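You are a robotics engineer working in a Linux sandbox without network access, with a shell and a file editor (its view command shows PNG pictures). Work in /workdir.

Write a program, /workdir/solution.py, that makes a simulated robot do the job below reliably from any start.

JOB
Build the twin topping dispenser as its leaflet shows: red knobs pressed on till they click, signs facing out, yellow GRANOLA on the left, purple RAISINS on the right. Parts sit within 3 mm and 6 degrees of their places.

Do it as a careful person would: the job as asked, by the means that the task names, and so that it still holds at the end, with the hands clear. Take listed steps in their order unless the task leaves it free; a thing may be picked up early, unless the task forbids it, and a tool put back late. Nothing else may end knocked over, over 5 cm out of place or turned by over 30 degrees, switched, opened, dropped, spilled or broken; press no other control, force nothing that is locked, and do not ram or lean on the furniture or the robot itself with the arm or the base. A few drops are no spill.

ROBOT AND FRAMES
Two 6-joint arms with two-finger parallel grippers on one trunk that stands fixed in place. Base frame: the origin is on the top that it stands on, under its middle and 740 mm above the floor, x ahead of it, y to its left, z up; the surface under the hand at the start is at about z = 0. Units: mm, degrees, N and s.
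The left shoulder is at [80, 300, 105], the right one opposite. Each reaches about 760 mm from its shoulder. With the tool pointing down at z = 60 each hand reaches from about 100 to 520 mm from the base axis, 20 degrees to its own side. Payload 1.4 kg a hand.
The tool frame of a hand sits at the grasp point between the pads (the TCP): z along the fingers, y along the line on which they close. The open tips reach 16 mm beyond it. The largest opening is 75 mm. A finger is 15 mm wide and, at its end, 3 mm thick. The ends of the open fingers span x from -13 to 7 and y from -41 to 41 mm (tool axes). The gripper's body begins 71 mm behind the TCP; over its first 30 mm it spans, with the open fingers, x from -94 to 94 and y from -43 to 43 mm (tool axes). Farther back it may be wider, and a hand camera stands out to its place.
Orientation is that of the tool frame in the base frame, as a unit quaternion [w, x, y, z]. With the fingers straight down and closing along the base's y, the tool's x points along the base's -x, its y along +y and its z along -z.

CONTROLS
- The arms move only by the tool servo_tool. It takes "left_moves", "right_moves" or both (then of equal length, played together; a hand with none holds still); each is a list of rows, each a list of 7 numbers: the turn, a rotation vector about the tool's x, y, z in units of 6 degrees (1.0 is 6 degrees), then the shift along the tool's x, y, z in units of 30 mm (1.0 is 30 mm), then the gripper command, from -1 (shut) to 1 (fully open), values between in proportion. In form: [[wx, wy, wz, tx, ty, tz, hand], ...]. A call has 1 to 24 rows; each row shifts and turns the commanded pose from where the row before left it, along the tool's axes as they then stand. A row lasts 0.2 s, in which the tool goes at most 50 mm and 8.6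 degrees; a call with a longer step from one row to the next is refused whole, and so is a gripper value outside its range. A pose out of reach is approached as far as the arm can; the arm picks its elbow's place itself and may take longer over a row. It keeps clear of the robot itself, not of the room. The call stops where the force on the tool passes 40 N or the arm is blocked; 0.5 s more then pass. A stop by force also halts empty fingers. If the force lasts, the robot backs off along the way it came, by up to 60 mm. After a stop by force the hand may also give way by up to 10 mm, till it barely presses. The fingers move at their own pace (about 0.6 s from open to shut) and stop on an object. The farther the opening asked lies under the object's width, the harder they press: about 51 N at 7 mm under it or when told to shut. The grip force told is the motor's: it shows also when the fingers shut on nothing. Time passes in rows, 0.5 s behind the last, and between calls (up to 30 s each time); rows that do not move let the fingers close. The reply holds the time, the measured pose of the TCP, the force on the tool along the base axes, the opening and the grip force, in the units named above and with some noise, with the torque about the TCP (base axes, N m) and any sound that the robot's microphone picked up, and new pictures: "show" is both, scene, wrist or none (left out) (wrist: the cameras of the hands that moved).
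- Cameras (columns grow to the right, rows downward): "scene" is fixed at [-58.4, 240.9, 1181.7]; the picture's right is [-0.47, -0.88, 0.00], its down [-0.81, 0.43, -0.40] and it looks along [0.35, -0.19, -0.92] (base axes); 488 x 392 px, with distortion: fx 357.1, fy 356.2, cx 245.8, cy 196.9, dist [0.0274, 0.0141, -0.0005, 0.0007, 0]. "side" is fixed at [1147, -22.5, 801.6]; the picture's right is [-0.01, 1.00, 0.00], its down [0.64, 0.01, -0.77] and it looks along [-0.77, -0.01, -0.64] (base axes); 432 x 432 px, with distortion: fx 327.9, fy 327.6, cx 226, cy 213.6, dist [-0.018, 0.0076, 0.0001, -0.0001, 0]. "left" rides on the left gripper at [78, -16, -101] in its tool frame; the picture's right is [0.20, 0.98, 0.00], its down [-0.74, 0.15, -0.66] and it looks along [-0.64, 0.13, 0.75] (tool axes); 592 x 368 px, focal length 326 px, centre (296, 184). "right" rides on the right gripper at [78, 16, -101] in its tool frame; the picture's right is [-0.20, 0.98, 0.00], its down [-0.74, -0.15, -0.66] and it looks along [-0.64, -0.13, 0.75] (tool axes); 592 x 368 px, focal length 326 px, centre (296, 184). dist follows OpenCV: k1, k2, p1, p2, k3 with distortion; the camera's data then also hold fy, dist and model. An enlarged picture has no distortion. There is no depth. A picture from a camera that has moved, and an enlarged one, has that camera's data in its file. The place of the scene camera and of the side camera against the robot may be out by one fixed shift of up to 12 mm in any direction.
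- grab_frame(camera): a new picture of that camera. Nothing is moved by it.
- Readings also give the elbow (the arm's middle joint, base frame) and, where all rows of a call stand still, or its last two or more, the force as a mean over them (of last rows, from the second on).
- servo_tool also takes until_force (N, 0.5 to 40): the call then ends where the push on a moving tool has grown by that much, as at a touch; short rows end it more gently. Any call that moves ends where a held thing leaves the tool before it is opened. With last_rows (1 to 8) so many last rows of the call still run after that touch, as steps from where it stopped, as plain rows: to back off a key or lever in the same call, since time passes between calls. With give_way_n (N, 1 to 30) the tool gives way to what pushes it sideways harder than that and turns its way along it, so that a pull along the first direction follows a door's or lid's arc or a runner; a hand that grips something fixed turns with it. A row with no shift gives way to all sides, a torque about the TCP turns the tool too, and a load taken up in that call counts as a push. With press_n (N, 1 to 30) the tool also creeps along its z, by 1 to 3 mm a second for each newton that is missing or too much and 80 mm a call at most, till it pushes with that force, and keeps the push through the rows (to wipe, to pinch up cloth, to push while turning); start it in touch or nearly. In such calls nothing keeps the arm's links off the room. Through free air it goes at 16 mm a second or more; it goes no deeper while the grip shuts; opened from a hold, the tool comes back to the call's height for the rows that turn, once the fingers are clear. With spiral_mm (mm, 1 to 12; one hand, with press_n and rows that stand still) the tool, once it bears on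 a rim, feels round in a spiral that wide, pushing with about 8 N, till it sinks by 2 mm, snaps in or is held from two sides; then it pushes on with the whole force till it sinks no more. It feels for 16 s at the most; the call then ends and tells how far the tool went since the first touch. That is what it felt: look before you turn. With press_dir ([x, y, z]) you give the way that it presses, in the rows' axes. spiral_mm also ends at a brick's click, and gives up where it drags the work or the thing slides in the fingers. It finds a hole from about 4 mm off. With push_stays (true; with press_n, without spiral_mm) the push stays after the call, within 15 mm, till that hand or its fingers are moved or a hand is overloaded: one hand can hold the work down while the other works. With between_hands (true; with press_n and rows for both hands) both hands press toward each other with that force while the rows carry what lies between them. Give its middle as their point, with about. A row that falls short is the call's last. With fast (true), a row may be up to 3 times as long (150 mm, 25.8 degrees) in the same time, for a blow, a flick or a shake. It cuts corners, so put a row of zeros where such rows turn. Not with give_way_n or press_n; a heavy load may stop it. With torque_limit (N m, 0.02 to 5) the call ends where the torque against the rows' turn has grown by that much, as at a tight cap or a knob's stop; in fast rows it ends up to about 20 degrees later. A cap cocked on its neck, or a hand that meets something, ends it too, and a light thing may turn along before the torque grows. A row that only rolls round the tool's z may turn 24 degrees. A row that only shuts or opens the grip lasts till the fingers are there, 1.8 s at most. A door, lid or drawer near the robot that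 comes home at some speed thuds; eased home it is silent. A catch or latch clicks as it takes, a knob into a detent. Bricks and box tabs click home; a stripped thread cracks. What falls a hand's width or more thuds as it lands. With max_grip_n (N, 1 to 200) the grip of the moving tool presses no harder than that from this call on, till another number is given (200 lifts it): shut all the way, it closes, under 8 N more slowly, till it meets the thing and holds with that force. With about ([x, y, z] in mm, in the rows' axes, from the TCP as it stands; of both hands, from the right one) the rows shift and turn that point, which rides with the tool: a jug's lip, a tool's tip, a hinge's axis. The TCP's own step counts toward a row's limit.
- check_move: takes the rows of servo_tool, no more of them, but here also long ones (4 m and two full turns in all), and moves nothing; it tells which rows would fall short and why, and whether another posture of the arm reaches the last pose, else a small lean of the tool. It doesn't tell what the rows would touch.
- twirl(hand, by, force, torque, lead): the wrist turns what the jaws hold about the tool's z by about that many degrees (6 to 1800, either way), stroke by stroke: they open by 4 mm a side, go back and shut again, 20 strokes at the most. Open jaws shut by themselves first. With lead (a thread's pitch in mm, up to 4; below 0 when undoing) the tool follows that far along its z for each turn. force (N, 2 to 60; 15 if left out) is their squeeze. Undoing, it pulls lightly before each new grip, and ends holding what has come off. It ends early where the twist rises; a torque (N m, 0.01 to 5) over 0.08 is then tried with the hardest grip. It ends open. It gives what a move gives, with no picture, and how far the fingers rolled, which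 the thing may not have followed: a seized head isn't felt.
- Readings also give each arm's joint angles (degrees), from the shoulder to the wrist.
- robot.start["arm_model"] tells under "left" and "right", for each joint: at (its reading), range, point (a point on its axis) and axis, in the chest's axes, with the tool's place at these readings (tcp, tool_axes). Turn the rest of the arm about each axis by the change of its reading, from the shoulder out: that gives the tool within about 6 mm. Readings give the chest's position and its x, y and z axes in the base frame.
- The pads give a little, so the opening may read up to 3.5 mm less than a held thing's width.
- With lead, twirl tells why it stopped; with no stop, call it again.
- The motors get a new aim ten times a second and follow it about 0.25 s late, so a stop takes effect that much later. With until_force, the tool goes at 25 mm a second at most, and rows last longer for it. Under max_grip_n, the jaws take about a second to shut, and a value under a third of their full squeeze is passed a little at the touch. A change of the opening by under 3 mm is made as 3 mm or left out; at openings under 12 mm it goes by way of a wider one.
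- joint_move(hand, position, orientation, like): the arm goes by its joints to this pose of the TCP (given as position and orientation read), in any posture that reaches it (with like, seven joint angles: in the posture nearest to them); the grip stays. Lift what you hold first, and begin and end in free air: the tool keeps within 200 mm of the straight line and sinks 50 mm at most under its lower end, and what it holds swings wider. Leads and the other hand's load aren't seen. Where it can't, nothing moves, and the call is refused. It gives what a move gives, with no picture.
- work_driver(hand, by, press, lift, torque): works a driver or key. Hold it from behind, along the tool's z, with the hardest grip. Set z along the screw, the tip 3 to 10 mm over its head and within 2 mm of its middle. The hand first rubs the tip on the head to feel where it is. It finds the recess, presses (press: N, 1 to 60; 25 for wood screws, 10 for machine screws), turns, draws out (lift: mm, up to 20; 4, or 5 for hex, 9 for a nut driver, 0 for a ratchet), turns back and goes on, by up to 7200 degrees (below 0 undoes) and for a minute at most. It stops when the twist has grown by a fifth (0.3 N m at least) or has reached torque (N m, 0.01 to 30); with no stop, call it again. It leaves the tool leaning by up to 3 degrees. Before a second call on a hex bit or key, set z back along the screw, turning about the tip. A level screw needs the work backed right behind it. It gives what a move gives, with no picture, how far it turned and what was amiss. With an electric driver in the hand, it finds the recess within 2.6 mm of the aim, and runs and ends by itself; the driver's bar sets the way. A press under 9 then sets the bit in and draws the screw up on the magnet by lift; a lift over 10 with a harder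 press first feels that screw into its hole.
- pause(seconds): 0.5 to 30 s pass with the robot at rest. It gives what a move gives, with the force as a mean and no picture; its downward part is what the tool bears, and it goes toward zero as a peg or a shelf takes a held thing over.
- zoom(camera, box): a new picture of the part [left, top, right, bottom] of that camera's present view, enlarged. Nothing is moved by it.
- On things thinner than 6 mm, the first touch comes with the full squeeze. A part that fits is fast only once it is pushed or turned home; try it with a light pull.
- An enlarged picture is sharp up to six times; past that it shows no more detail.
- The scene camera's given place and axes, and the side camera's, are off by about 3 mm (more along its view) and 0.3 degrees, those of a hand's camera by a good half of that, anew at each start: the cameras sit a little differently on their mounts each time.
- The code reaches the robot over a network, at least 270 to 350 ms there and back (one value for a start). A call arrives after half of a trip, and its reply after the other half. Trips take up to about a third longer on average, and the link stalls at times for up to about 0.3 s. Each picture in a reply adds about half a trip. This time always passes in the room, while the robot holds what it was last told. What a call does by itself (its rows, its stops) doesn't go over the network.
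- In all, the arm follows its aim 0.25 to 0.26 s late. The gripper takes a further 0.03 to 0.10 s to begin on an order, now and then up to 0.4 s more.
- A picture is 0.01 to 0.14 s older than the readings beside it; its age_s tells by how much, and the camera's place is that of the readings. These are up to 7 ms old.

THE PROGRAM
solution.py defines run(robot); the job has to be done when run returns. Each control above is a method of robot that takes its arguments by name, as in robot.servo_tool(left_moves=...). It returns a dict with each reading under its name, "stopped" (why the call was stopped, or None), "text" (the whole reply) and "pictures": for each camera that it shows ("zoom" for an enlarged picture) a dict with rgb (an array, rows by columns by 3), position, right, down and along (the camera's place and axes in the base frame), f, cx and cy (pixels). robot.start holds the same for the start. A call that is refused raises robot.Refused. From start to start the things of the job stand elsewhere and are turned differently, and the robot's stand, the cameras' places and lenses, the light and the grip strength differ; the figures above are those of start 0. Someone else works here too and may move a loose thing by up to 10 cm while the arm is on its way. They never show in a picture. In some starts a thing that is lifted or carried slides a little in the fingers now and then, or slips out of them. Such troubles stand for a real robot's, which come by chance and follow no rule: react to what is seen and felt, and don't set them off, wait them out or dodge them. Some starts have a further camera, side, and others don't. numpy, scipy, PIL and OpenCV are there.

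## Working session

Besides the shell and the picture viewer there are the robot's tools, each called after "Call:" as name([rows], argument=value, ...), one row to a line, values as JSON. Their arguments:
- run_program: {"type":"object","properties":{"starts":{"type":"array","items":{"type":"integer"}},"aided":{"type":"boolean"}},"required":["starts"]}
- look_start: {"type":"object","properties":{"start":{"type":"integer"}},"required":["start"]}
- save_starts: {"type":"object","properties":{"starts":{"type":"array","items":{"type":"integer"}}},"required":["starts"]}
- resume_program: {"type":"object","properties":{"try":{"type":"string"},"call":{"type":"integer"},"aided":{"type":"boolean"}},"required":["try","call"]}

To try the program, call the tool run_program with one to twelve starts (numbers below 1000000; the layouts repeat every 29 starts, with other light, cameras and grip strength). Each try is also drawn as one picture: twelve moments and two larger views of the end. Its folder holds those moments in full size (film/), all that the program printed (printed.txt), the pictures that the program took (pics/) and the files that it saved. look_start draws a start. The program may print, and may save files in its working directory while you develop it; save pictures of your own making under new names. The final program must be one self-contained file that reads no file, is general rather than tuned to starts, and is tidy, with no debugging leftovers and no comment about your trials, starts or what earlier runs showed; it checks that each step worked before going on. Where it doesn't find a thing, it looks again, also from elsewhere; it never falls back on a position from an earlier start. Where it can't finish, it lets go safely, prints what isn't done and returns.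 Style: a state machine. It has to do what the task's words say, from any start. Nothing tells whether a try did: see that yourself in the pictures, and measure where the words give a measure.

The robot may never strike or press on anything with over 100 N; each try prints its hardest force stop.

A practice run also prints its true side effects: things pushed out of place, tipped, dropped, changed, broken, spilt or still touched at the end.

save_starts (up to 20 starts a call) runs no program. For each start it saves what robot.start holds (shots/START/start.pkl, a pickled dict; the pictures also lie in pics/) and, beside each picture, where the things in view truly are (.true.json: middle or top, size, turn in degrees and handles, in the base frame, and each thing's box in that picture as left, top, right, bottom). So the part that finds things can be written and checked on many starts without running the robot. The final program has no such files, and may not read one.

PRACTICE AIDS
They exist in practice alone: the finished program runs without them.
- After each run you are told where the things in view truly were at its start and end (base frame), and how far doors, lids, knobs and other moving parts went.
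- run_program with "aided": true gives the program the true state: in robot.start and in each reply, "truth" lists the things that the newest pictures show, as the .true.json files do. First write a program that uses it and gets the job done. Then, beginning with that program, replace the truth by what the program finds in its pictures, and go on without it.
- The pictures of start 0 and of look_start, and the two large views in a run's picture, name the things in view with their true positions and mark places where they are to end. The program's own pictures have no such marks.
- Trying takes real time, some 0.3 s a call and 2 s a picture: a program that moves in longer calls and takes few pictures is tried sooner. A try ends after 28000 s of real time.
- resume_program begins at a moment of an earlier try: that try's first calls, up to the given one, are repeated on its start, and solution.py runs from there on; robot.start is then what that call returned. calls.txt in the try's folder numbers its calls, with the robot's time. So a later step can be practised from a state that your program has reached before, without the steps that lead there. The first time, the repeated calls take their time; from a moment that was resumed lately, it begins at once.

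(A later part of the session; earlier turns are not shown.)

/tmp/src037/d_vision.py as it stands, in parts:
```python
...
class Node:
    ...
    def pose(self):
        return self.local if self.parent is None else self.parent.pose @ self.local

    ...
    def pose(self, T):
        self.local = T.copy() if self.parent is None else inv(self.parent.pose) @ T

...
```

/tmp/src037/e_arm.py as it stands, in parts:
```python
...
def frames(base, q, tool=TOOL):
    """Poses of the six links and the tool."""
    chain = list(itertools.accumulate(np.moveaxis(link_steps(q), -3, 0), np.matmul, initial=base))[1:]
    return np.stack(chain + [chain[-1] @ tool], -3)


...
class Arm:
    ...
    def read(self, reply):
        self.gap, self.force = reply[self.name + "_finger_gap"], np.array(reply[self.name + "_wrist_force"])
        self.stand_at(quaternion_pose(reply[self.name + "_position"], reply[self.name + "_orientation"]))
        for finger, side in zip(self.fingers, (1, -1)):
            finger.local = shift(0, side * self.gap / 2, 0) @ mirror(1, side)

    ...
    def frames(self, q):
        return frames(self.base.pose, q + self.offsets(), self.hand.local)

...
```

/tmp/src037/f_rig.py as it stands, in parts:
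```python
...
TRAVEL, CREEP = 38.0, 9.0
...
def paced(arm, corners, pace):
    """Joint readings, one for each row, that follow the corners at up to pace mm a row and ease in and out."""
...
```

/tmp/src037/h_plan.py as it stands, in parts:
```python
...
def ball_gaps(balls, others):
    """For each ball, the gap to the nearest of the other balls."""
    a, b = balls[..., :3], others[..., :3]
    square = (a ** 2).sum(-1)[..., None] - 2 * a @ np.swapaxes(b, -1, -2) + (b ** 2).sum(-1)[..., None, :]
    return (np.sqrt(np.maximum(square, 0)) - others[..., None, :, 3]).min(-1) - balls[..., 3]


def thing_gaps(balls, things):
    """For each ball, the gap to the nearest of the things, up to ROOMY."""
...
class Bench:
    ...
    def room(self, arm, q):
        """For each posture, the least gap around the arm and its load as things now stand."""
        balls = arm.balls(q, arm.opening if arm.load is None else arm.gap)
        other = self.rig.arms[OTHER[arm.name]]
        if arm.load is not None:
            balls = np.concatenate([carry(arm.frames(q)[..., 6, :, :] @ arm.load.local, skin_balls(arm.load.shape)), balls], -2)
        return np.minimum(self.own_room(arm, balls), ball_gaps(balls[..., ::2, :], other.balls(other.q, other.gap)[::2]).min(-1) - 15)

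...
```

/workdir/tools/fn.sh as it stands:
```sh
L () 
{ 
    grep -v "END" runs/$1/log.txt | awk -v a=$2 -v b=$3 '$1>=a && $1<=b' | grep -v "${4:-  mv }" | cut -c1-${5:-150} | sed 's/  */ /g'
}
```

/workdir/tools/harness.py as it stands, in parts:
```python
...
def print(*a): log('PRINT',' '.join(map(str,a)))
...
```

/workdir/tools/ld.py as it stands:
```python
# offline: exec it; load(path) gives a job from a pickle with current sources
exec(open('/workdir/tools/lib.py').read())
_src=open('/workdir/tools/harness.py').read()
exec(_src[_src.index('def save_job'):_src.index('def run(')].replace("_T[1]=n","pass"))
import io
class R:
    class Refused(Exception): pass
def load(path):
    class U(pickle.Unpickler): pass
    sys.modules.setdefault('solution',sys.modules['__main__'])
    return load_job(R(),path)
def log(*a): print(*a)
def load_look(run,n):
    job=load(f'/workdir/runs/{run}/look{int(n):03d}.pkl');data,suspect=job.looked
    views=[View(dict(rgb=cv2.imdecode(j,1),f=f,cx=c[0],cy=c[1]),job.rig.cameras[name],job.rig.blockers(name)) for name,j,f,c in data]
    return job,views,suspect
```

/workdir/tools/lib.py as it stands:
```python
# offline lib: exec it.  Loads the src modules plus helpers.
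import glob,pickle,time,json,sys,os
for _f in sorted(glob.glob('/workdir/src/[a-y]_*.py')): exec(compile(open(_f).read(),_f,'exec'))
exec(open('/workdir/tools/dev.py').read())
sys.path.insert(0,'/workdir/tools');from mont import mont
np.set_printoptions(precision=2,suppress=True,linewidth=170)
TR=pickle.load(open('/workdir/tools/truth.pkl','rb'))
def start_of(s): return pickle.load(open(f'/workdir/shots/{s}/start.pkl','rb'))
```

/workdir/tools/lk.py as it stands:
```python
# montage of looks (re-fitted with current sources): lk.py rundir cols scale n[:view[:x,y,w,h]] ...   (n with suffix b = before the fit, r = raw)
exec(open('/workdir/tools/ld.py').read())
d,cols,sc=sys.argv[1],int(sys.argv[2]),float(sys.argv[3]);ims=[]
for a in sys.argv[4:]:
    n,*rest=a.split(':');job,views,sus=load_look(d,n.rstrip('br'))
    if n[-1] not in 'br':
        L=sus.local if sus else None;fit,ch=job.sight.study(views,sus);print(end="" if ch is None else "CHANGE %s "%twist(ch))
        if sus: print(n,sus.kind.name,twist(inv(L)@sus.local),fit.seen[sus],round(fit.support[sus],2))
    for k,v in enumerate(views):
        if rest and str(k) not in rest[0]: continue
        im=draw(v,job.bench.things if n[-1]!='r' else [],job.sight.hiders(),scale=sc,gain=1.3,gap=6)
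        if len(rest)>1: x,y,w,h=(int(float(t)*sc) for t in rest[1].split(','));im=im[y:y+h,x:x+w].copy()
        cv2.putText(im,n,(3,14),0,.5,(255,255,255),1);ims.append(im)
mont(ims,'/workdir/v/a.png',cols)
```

```bash
cd /workdir && . tools/fn.sh; L 037_start45 380 600 "  mv \|proof" 130 | grep -v "look" | head -50; echo; L 037_start48 940 975 "xxxx" 170 | head -30
```

```text
 382.1 c195 == inspect pan left st 1 cost 1.3 w 4 [-120.0 -25.0 40.0] [0.0 1.5 0.7] cpu 48
 382.1 c198 PRINT pan 1: [ 0.1 -0.2 -0.1 0.4 -0.7 0.5] TRUE [ 1.3 -0.1 0.4] yaw 0 tilt 0
 382.1 c198 == choose cpu 49
 382.1 c200 == approach chute left st 0 cost 1.6 w 57 [ 0.0 0.0 62.0] [ 0.0 0.0 16.0] cpu 50
 404.8 c209 FOLLOW 0.26>0.30 [1.8 0.6]
 409.6 c211 == grasp chute left st 0 cost 1.6 w 57 [ 0.0 0.0 62.0] [ 0.0 0.0 16.0] cpu 51
 418.7 c217 == carry chute left st 0 cost 1.6 w 57 [ 0.0 0.0 62.0] [ 0.0 0.0 16.0] cpu 51
 440.6 c225 == line_up chute left st 0 cost 2.2 w 57 [ 0.0 0.0 62.0] [ 0.0 0.0 16.0] cpu 52
 441.7 c229 miss [ 0.0 0.0 62.0] 1.75 [ 0.2 0.2 0.0 -2.6 2.4 2.7] Terr [ 0.4 0.7 -0.2] tilt 1/0 yaw -12/-0
 441.7 c229 == line_up chute left st 0 cost 2.2 w 57 [ 0.0 0.0 62.0] [ 0.0 0.0 16.0] cpu 53
 446.7 c234 miss [ 0.0 0.0 31.0] 0.26 [ 0.2 0.2 0.0 0.0 0.4 -0.3] Terr [-0.3 0.2 -0.2] tilt 1/0 yaw -13/0
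 446.7 c234 == insert chute left st 0 cost 2.2 w 57 [ 0.0 0.0 62.0] [ 0.0 0.0 16.0] cpu 53
 452.6 c237 == release chute left st 0 cost 2.2 w 57 [ 0.0 0.0 62.0] [ 0.0 0.0 16.0] cpu 53
 455.5 c239 == inspect chute left st 0 cost 2.2 w 57 [ 0.0 0.0 62.0] [ 0.0 0.0 16.0] cpu 53
 455.5 c242 PRINT chute 0: [-0.1 -0.1 0.0 -1.0 0.9 -0.0] TRUE [-1. 1.7 -0.4] yaw -43 tilt 0
 455.5 c242 == choose cpu 54
 455.5 c242 PRINT choose: no hand can bring the chute to its place
 455.5 c242 == recover chute left st 1 cost inf w 57 [ 0.0 0.0 62.0] [0.0 0.0 0.0] cpu 55
 455.5 c242 == survey cpu 55
 480.7 c256 == choose cpu 56
 480.7 c256 == confirm cpu 56
 499.7 c260 RATE chute 0.60
 499.7 c260 RATE chute 0.60
 499.7 c260 RATE chute 0.31
 499.7 c260 RATE chute 0.25
 499.7 c260 RATE chute 0.35
 499.7 c260 RATE chute 0.33
 499.7 c260 RATE chute 0.24
 499.7 c260 RATE chute 0.34
 499.7 c260 RATE chute 0.20
 499.7 c260 RATE chute 0.25
 499.7 c260 RATE chute 0.20
 499.7 c261 RATE chute 0.60
 499.7 c261 == choose cpu 60
 499.7 c261 PRINT choose: no hand can bring the chute to its place
 499.7 c261 == recover chute left st 1 cost inf w 57 [ 0.0 0.0 62.0] [0.0 0.0 0.0] cpu 61
 499.7 c261 == survey cpu 61
 518.8 c273 == choose cpu 62
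 518.8 c273 == confirm cpu 62
 538.5 c277 RATE chute 0.65
 538.5 c277 RATE chute 0.65
 538.5 c277 RATE chute 0.65
 538.5 c277 RATE chute 0.33
 538.5 c277 RATE chute 0.24
 538.5 c277 RATE chute 0.22
 538.5 c277 RATE chute 0.25
 538.5 c277 RATE chute 0.21
 538.5 c277 RATE chute 0.20
 538.5 c277 RATE chute 0.17
 538.5 c277 RATE chute 0.22

 940.6 c558 mv l n1 lag [ 0.0 0.2 0.1 2.0 0.0 -0.2] F [ 0.3 0.7 -1.1] gap 40.6
 940.6 c561 look109 le+sc+si 0.4s d [-0.0 -0.0 -0.2 -0.1 -0.1 0.0] *101/0.71 sta 935/0.53
 940.6 c561 miss [ 0.0 -18.0 0.0] 0.94 [ 0.2 0.0 -0.0 -0.1 -1.1 -1.1] Terr [ 0.2 -0.4 -0. ] tilt 90/90 yaw -0/0
 943.5 c562 mv l n1 lag [-0.2 -0.2 -0.0 -0.2 0.2 -0.4] F [ 0.0 -3.9 -1.5] gap 40.6
 943.5 c565 look110 le+sc+si 0.5s d [-0.1 0.1 -0.1 -0.1 -0.0 0.1] *103/0.71 sta 934/0.53
 943.5 c565 miss [ 0.0 -18.0 0.0] 0.61 [-0.2 0.0 0.0 0.8 -1.4 -0.5] Terr [ 0.3 -0.1 0.3] tilt 90/90 yaw 0/0
 943.5 c565 == insert knob left st 0 cost 0.7 w 42 [ 0.0 -32.0 0.0] [ 0.0 -4.0 0.0] cpu 114
 947.0 c566 mv l n4 lag [ 0.0 -0.0 -0.1 -1.0 -0.6 -0.2] F [ 0.3 -0.7 0.5] gap 40.6
 948.5 c567 mv l n3 lag [ 0.1 -0.1 -0.2 -1.1 -0.5 -2.0] F [-0.4 2.3 -0.9] gap 40.6
 949.5 c568 mv l n1 lag [-0.2 0.1 0.1 1.6 0.8 0.8] F [ 0.5 -0.4 0.2] gap 40.6
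 950.5 c569 mv l n1 lag [ 0.3 0.1 -0.1 -1.2 0.3 -0.0] F [-0.5 -1.5 -0.4] gap 40.6
 951.5 c570 mv l n1 lag [-0.1 0.1 0.0 0.4 0.5 0.7] F [ 0.3 0.9 -0.1] gap 40.6
 951.5 c570 == brace knob left st 0 cost 0.7 w 42 [ 0.0 -32.0 0.0] [ 0.0 -4.0 0.0] cpu 114
 962.8 c573 mv r n33 lag [ 21.3 10.9 -1.2 -35.6 88.3 -13.3] F [ 5.2 -22.3 13.8] gap 0.0
 962.8 c573 PRINT brace: the right arm is held back
 962.8 c573 == recover knob left st 0 cost 0.7 w 42 [ 0.0 -32.0 0.0] [ 0.0 -4.0 0.0] cpu 117
 963.8 c574 mv l n1 lag [ 0.0 0.0 0.0 0.1 -0.0 -0.0] F [ 0.4 -0.9 -0.6] gap 40.6
 965.6 c575 TEXT left hand out of reach, approached as far as the arm can: row 4 (row 4: the arm would meet the other arm; short by 3.0 mm and 0.0 degrees)
 965.6 c575 PRINT back_off: the move stopped: out of reach
 966.7 c576 mv l n1 lag [ 0.4 0.0 0.1 0.4 1.9 -4.8] F [ 0.7 -3.2 0.8] gap 40.6
 968.8 c577 TEXT left hand out of reach, approached as far as the arm can: row 6 (row 6: the arm would meet the other arm; short by 8.0 mm and 0.0 degrees)
 968.8 c577 PRINT back_off: the move stopped: out of reach
 969.8 c578 mv l n1 lag [-0.1 -0.0 0.0 0.3 0.4 -1.0] F [ 0.8 -2.5 -1.1] gap 40.6
 971.8 c579 mv l n6 lag [ 0.5 0.2 -0.3 0.9 -0.8 -3.7] F [ 0.0 -0.2 -2.2] gap 40.6
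 973.3 c580 mv r n1 lag [ 1.5 0.0 -0.2 0.6 7.9 1.5] F [ 0.1 -0.7 1.3] gap 0.0
```

```bash
cd /workdir && . tools/fn.sh; L 037_start48 1255 1280 "xxxx" 150 | head -20; echo;  L 037_start50 1405 1440 "xxxx" 150 | head -24; echo; L 037_start60 525 548 "xxxx" 250 | tail -12
```

```text
1259.2 c760 mv l n31 lag [ 0.6 -0.2 0.1 1.0 -3.3 5.8] F [ 1.7 -0.2 -3.3] gap 0.0
1262.4 c761 mv r n11 lag [-0.1 0.2 0.3 0.6 -0.7 -1.0] F [ 1.0 -1.5 4.4] gap 51.2
1266.5 c762 mv r n16 lag [-0.3 0.7 0.1 1.2 0.1 -1.8] F [-1.8 -0.9 -0.5] gap 20.3
1266.5 c763 look135 ri 0.1s d [ 0.0 0.0 -0.1 0.1 0.0 0.0] *47/0.37 
1269.6 c764 mv r n9 lag [-0.9 0.5 0.1 -0.9 -0.6 -3.9] F [-2.1 -2.1 -0.5] gap 20.3
1270.7 c765 mv r n1 lag [ 0.3 -0.4 0.1 0.3 1.3 3.2] F [-2.2 -2.1 -0.8] gap 20.3
1270.7 c766 look136 ri 0.1s d [ 0.0 0.0 0.0 -0.1 -0.0 0.0] *700/0.39 
1270.7 c766 == grasp hopper right st 0 cost 1.3 w 2 [ 0.0 0.0 34.0] [0.0 0.0 0.0] cpu 149
1272.8 c767 mv r n3 lag [ 0.3 -0.4 -0.0 0.0 0.3 2.1] F [5.5 5.8 2.4] gap 20.3
1274.3 c768 mv r n4 lag [ 0.6 -0.8 -0.0 0.9 0.9 7.2] F [0.4 0.4 0.0] gap 20.3
1274.3 c768 PRINT grasp: the fingers met something
1274.3 c768 == recover hopper right st 0 cost 1.3 w 2 [ 0.0 0.0 34.0] [0.0 0.0 0.0] cpu 149
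1274.3 c768 == survey cpu 149
1278.6 c769 mv l n17 lag [ 0.0 0.1 -0.3 -1.3 1.1 0.7] F [ 0.8 -1.6 -2.2] gap 0.0

1406.9 c969 mv r n28 lag [ 0.1 -0.3 0.0 1.9 -0.6 2.1] F [0.3 0.2 1.7] gap 74.9
1406.9 c972 look196 ri+sc+si 0.7s d [ 0.1 0.6 0.2 -0.2 0.1 0.2] *193/0.50 sta 1073/0.45 whe 126/0.27
1406.9 c972 PRINT pan 1: [ 8.3 -0.1 0.4 0.6 0.9 7.4] TRUE [ 1. -0.4 0.4] yaw 1 tilt 0
1406.9 c972 == choose cpu 155
1406.9 c974 == approach pan left st 1 cost 2.4 w 27 [120.0 -25.0 18.0] [0.0 1.5 0.7] cpu 155
1418.5 c976 mv l n33 lag [ 0.2 0.3 0.3 0.9 1.9 -1.2] F [ 0.2 -2.8 0.2] gap 44.9
1418.5 c977 CHANGE [-1.7 -4.0 0.5 0.7 -0.5 -2.0]
1418.5 c977 look197 le 0.1s d [-0.1 -0.1 0.0 0.1 -0.0 -0.0] *69/0.48 sta 117/0.48
1418.5 c979 CHANGE [ 1.1 -4.3 0.6 0.5 0.4 1.1]
1418.5 c979 look198 le+ri+si 0.5s d [-0.1 -0.1 -0.1 0.1 -0.1 -0.1] *232/0.27 sta 1046/0.43 whe 122/0.24
1423.4 c980 mv l n9 lag [ 0.3 -0.1 -0.2 -0.7 -1.6 1.2] F [-0.8 -3.6 -0.1] gap 44.9
1424.4 c981 mv l n1 lag [-0.1 0.1 0.0 -0.3 0.4 -0.6] F [-0.1 0.5 -1.5] gap 44.9
1424.4 c982 CHANGE [-5.5 6.6 0.3 -1.5 -2.3 -2.1]
1424.4 c982 look199 le 0.1s d [ 0.1 -0.0 -0.2 0.2 -0.2 0.0] *100/0.35 sta 146/0.44
1424.4 c984 CHANGE [ 5.3 1.0 -0.1 -0.5 1.0 2.3]
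1424.4 c984 look200 le+ri+si 0.5s d [ 0.0 0.0 -0.3 0.2 -0.2 0.0] *237/0.24 sta 1054/0.43 whe 122/0.24
1424.4 c984 == grasp pan left st 1 cost 2.4 w 27 [120.0 -25.0 18.0] [0.0 1.5 0.7] cpu 158
1429.0 c985 mv l n7 lag [ 0.1 -0.1 0.1 -0.5 0.4 -1.3] F [-0.8 3.6 3.4] gap 44.9
1430.8 c986 mv l n5 lag [ -1.7 0.3 2.1 4.7 5.4 -14.1] F [-7.7 0.8 11.1] gap 44.9
1430.8 c986 PRINT grasp: the left arm is held back
1430.8 c986 == recover pan left st 1 cost 2.4 w 27 [120.0 -25.0 18.0] [0.0 1.5 0.7] cpu 158
1431.8 c987 mv l n1 lag [-0.5 0.0 0.3 0.9 -0.0 -0.2] F [1.1 2.8 0.8] gap 44.9
1434.0 c988 mv l n7 lag [-0.1 0.3 0.1 -0.5 0.5 0.3] F [ 0.6 0.1 -0.5] gap 44.9
1434.0 c988 == survey cpu 158

 538.0 c341 mv r n13 lag [-0.1 -0.1 -0.0 1.4 -1.1 0.8] F [1.2 1.9 2.6] gap 21.0
 538.0 c342 look65 ri 0.1s d [-0.0 0.0 0.1 0.1 -0.2 0.0] *46/0.75 sta 83/0.67 hop 412/0.32
 541.2 c343 mv r n9 lag [-0.4 -0.1 -0.0 1.5 -0.7 1.0] F [ 0.3 -0.3 1.1] gap 21.0
 541.2 c344 look66 ri 0.1s d [-0.0 -0.0 0.1 0.1 0.1 -0.0] *158/0.73 sta 70/0.45
 541.2 c344 == grasp housing right st 1 cost 6.8 w 3 [ 0.0 0.0 32.0] [0.0 0.0 0.0] cpu 57
 543.2 c345 mv r n3 lag [-0.3 -0.2 0.1 1.5 -1.4 -2.1] F [-0.9 0.3 0.5] gap 21.0
 544.4 c346 TEXT right hand out of reach, approached as far as the arm can: row 2 (row 2: the arm would meet the robot's body; short by 4.0 mm and 0.0 degrees)
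 544.4 c346 PRINT grasp: the move stopped: out of reach
 544.4 c346 == recover housing right st 1 cost 6.8 w 3 [ 0.0 0.0 32.0] [0.0 0.0 0.0] cpu 57
 545.4 c347 mv r n1 lag [ 0.0 0.0 0.0 -0.0 0.0 -0.0] F [-0.7 -0.1 0.2] gap 21.0
 547.0 c348 mv r n4 lag [ 0.4 0.1 -0.3 -1.3 -0.4 2.8] F [-1.2 0.3 0.2] gap 21.0
 547.0 c348 == survey cpu 57
```

```bash
cd /workdir && cat > /tmp/k6.py <<'E'
exec(open('/workdir/tools/ld.py').read())
job=load('/workdir/runs/037_start48/job570.pkl');b=job.bench
M=pickle.load(open('/workdir/runs/037_start48/moves.pkl','rb'))
m=next(m for m in M if m[-1]=='brace');print('from',m[2].round(),'goal',m[3].round(),'at',m[4].round())
L,Rr=job.arms;print('left',L.q.round(),L.hand.pose[:3,3])
Rr.opening=0
for q in (m[2],m[3],m[4]):
    balls=Rr.balls(q,0.);print(Rr.frames(q)[6][:3,3],Rr.frames(q)[6][:3,2].round(2),'room',b.room(Rr,q[None]),'other',ball_gaps(balls,L.balls(L.q,L.gap)).min(),[(t.kind.name,round(thing_gaps(balls,[t]).min())) for t in b.things if thing_gaps(balls,[t]).min()<30])
route=b.route(Rr,m[3]);print(np.round(route))
P=paced(Rr,[Rr.goal,*route],TRAVEL)
for q in P:
    balls=Rr.balls(q,0.);g=ball_gaps(balls,L.balls(L.q,L.gap));print(q.round(),Rr.frames(q)[6][:3,3].round(),'room %.0f'%b.room(Rr,q[None])[0],'other %.0f @%d'%(g.min(),g.argmin()))
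E
python /tmp/k6.py; ls runs/037_start48/film | tr '\n' ' '
```

```text
from [-135.   13.   33.   11.   -0.   -0.] goal [-10.   9.  96.  82.  12. -11.] at [-15.   7.  93.  73.  -6. -16.]
left [-86.  34.  95. -16.  39.  87.] [ 266.63 -240.65  129.33]
[-237.28 -617.91  640.21] [-0.62 -0.63  0.47] room [25.18] other 40.17575824152645 []
[ 311.14 -311.52  129.94] [-0.15  0.25 -0.96] room [-6.82] other -1.9764294981073363 [('stand', 27), ('wheel', 25), ('housing', 18)]
[ 346.38 -398.44  138.74] [ 0.04 -0.11 -0.99] room [-3.78] other 0.5212397512599694 [('stand', 18), ('wheel', -2), ('housing', -3), ('chute', 27)]
[[-135.    5.   50.   25.    0.    0.]
 [ -10.    9.   96.   82.   12.  -11.]]
[-135.   11.   37.   12.    0.    0.] [-240. -621.  624.] room 25 other 40 @84
[-135.    9.   41.   16.    0.    0.] [-244. -625.  594.] room 25 other 40 @84
[-135.    7.   46.   21.    0.    0.] [-245. -627.  557.] room 25 other 40 @84
[-135.    5.   50.   25.    0.   -0.] [-242. -627.  520.] room 25 other 40 @85
[-131.    6.   52.   27.    0.   -0.] [-221. -652.  502.] room 25 other 40 @85
[-127.    6.   53.   29.    1.   -1.] [-197. -674.  483.] room 25 other 39 @85
[-123.    6.   54.   30.    1.   -1.] [-171. -694.  465.] room 24 other 39 @85
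[-119.    6.   56.   32.    2.   -1.] [-143. -712.  446.] room 24 other 38 @85
[-115.    6.   57.   34.    2.   -2.] [-113. -726.  428.] room 24 other 37 @85
[-111.    6.   59.   36.    2.   -2.] [ -83. -738.  410.] room 23 other 37 @85
[-108.    6.   60.   38.    3.   -2.] [ -51. -746.  393.] room 22 other 36 @85
[-104.    6.   62.   39.    3.   -3.] [ -19. -752.  375.] room 22 other 35 @85
[-100.    6.   63.   41.    3.   -3.] [  14. -754.  358.] room 21 other 34 @85
[-96.   6.  65.  43.   4.  -3.] [  47. -754.  341.] room 20 other 33 @85
[-92.   6.  66.  45.   4.  -4.] [  80. -750.  325.] room 19 other 32 @85
[-88.   7.  68.  47.   5.  -4.] [ 113. -743.  308.] room 19 other 30 @85
[-84.   7.  69.  49.   5.  -4.] [ 145. -732.  292.] room 18 other 29 @85
[-80.   7.  71.  51.   5.  -5.] [ 175. -719.  277.] room 16 other 28 @85
[-75.   7.  72.  52.   6.  -5.] [ 204. -702.  262.] room 15 other 26 @85
[-71.   7.  74.  54.   6.  -5.] [ 232. -683.  247.] room 14 other 25 @85
[-67.   7.  75.  56.   7.  -6.] [ 257. -660.  233.] room 13 other 23 @85
[-62.   7.  77.  58.   7.  -6.] [ 280. -635.  219.] room 12 other 21 @85
[-58.   7.  79.  61.   8.  -7.] [ 300. -608.  206.] room 10 other 19 @85
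[-53.   7.  80.  63.   8.  -7.] [ 318. -578.  194.] room 9 other 17 @85
[-49.   8.  82.  65.   9.  -7.] [ 331. -547.  182.] room 7 other 15 @85
[-44.   8.  84.  67.   9.  -8.] [ 342. -513.  171.] room 5 other 13 @85
[-39.   8.  86.  69.  10.  -8.] [ 348. -479.  161.] room 4 other 10 @85
[-33.   8.  88.  72.  10.  -9.] [ 349. -444.  153.] room 2 other 8 @85
[-28.   8.  90.  74.  11.  -9.] [ 347. -409.  145.] room -2 other 6 @85
[-22.   8.  92.  77.  11. -10.] [ 340. -376.  139.] room -4 other 3 @85
[-17.   8.  94.  79.  12. -10.] [ 329. -345.  134.] room -4 other 1 @85
[-13.   9.  96.  81.  12. -10.] [ 317. -322.  131.] room -6 other -1 @85
[-10.   9.  96.  82.  12. -11.] [ 311. -312.  130.] room -7 other -2 @85
00_0s.png 01_63s.png 02_116s.png 03_166s.png 04_269s.png 05_419s.png 06_644s.png 07_843s.png 08_1039s.png 09_1216s.png 10_1508s.png 11_1775s.png 
```

```bash
cd /workdir && . tools/fn.sh; L 037_start50 1370 1410 "  mv " 170; L 037_start50 1434 1700 "  mv " 130 | grep -v "miss" | head -40; python tools/lk.py 037_start50 3 1.0 195b 196b
```

```text
1373.6 c947 == release cover right st 1 cost 0.0 w 24 [ 0.0 0.0 24.0] [0.0 0.0 0.0] cpu 149
1377.0 c949 == inspect cover right st 1 cost 0.0 w 24 [ 0.0 0.0 24.0] [0.0 0.0 0.0] cpu 149
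1377.0 c952 look191 ri+le+si 0.5s d [ 0.0 -0.1 0.1 -0.6 1.1 0.2] *623/0.51 sta 65/0.47 whe 116/0.26 hop 407/0.36
1377.0 c952 proof cov 623/0.51
1377.0 c952 PRINT cover 1: [ 0.1 0.0 0.1 -1.1 -0.6 0.2] TRUE [-1. 0. -1.1] yaw 2 tilt 0
1377.0 c952 == choose cpu 150
1377.0 c952 == review cpu 150
1382.5 c956 look192 ri+si+sc 0.7s d [ 0.0 -0.1 0.3 -0.2 -0.1 -0.0] *156/0.46 sta 833/0.47 whe 100/0.25
1382.5 c959 look193 ri+si+le 0.5s d [-0.0 -0.0 -0.1 -0.0 -0.0 -0.1] *456/0.54 sta 250/0.47 hop 312/0.34
1382.5 c962 look194 ri+si+sc 0.7s d [ 0.0 -0.0 0.0 -0.0 -0.1 -0.0] *1467/0.43 sta 501/0.48 whe 26/0.26
1396.8 c967 CHANGE [ 7.8 -0.8 -0.5 0.5 1.1 7.4]
1396.8 c967 look195 ri+sc+si 0.6s d [ 0.0 -0.0 -0.2 0.0 -0.0 -0.0] *120/0.57 sta 992/0.49 whe 29/0.27 whe 146/0.28
1406.9 c972 look196 ri+sc+si 0.7s d [ 0.1 0.6 0.2 -0.2 0.1 0.2] *193/0.50 sta 1073/0.45 whe 126/0.27
1406.9 c972 PRINT pan 1: [ 8.3 -0.1 0.4 0.6 0.9 7.4] TRUE [ 1. -0.4 0.4] yaw 1 tilt 0
1406.9 c972 == choose cpu 155
1406.9 c974 == approach pan left st 1 cost 2.4 w 27 [120.0 -25.0 18.0] [0.0 1.5 0.7] cpu 155
1434.0 c988 == survey cpu 158
1457.5 c1002 == choose cpu 160
1457.5 c1004 == approach pan left st 1 relay cost 11.9 w 27 [ 0.0 0.0 20.0] [0.0 0.0 0.0] cpu 163
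1479.6 c1009 CHANGE [-8.0 -0.1 -3.3 3.0 -1.3 -4.1]
1479.6 c1009 look201 le 0.3s d [ 0.0 -0.0 -0.0 0.0 -0.0 -0.0] *94/0.18 sta 274/0.52 hop 151/0.25
1479.6 c1011 CHANGE [-8.0 2.8 -0.5 -0.3 -1.6 -3.7]
1479.6 c1011 look202 le+si+sc 0.8s d [ 0.0 0.0 -0.1 0.1 0.0 0.0] *134/0.30 sta 1067/0.49 whe 122/0.26
1486.2 c1014 CHANGE [-7.4 -0.1 -0.9 2.2 -3.5 -6.4]
1486.2 c1014 look203 le 0.3s d [-0.1 -0.1 0.1 0.0 -0.0 -0.0] *86/0.48 sta 240/0.51
1486.2 c1016 CHANGE [-7.5 0.5 0.9 -0.4 -5.2 -6.0]
1486.2 c1016 look204 le+si+sc 0.7s d [-0.1 -0.1 0.1 0.0 -0.0 -0.0] *131/0.56 sta 1029/0.50 whe 122/0.25
1486.2 c1016 == choose cpu 167
1486.2 c1017 TEXT right hand would fall short: row 10, 11, 12, 13, 14, 15, 16, 17, 18, 19, 20, 21, 22, 23, 24 (row 10: the arm wou
1486.2 c1018 TEXT right hand would fall short: row 12, 13, 14, 15, 16, 17, 18, 19, 20, 21, 22, 23, 24 (row 12: the arm would meet 
1486.2 c1018 == approach pan right st 1 cost 1.1 w 27 [120.0 -25.0 18.0] [0.0 1.5 0.7] cpu 167
1512.8 c1024 look205 ri 0.2s d [ 0.0 -0.0 0.0 0.0 0.0 0.0] *0/0.00 sta 124/0.64 whe 26/0.33
1512.8 c1026 look206 ri+si+sc 0.6s d [ 0.0 -0.0 -0.3 0.1 0.0 0.0] *43/0.63 sta 910/0.52 whe 31/0.29 whe 131/0.26
1518.3 c1029 look207 ri 0.3s d [ 0.0 -0.1 -0.1 0.0 0.0 0.0] *90/0.65 sta 264/0.48
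1518.3 c1029 == grasp pan right st 1 cost 1.1 w 27 [120.0 -25.0 18.0] [0.0 1.5 0.7] cpu 169
1526.6 c1035 == carry pan right st 1 cost 1.1 w 29 [120.0 -25.0 18.0] [0.0 1.5 0.7] cpu 169
1526.6 c1036 look208 ri 0.2s d [ 0.2 -0.1 0.4 -0.7 -0.3 -0.5] *46/0.68 sta 241/0.50 hop 67/0.34
1537.5 c1039 == line_up pan right st 1 cost 0.7 w 29 [120.0 -25.0 18.0] [0.0 1.5 0.7] cpu 170
1539.8 c1044 look209 ri+si+le 0.5s d [ 0.1 0.2 -0.6 0.5 0.6 0.1] *266/0.53 sta 891/0.46 whe 122/0.25 hop 70/0.35
1539.8 c1044 == insert pan right st 1 cost 0.7 w 29 [120.0 -25.0 18.0] [0.0 1.5 0.7] cpu 171
1544.1 c1049 look210 ri+si+le 0.5s d [ 0.1 -0.1 -0.1 0.1 0.1 0.0] *264/0.63 sta 852/0.48 whe 122/0.25 hop 63/0.34
1544.1 c1049 == withdraw pan right st 1 cost 0.7 w 29 [120.0 -25.0 18.0] [0.0 1.5 0.7] cpu 171
1547.5 c1050 == line_up pan right st 1 cost 0.7 w 29 [120.0 -25.0 18.0] [0.0 1.5 0.7] cpu 171
1550.4 c1056 look211 ri+si+le 0.5s d [ 0.1 0.0 0.0 -0.1 0.2 0.2] *263/0.55 sta 879/0.49 whe 122/0.25
1550.4 c1056 == insert pan right st 1 cost 0.7 w 29 [120.0 -25.0 18.0] [0.0 1.5 0.7] cpu 172
1554.7 c1061 look212 ri+si+le 0.5s d [ 0.0 -0.1 -0.1 0.1 0.0 -0.0] *264/0.63 sta 855/0.48 whe 122/0.24 hop 68/0.34
1554.7 c1061 == withdraw pan right st 1 cost 0.7 w 29 [120.0 -25.0 18.0] [0.0 1.5 0.7] cpu 173
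1558.0 c1062 == line_up pan right st 1 cost 0.7 w 29 [120.0 -25.0 18.0] [0.0 1.5 0.7] cpu 173
1559.0 c1066 look213 ri+si+le 0.5s d [ 0.0 0.1 -0.0 0.0 0.1 0.1] *268/0.52 sta 850/0.48 whe 122/0.25 hop 70/0.34
1559.0 c1066 == insert pan right st 1 cost 0.7 w 29 [120.0 -25.0 18.0] [0.0 1.5 0.7] cpu 173
1563.2 c1071 look214 ri+si+le 0.4s d [ 0.0 -0.1 -0.0 0.1 -0.0 0.0] *265/0.63 sta 843/0.49 whe 123/0.24 hop 66/0.34
1563.2 c1071 == withdraw pan right st 1 cost 0.7 w 29 [120.0 -25.0 18.0] [0.0 1.5 0.7] cpu 174
1566.5 c1072 == line_up pan right st 1 cost 0.7 w 29 [120.0 -25.0 18.0] [0.0 1.5 0.7] cpu 174
1568.5 c1077 look215 ri+si+le 0.5s d [ 0.1 0.1 -0.0 -0.0 0.1 0.1] *265/0.53 sta 849/0.48 whe 123/0.25
1571.3 c1081 look216 ri+si+le 0.4s d [-0.1 0.0 0.1 -0.1 0.0 -0.0] *264/0.54 sta 867/0.49 whe 123/0.25
1571.3 c1081 == insert pan right st 1 cost 0.7 w 29 [120.0 -25.0 18.0] [0.0 1.5 0.7] cpu 175
```

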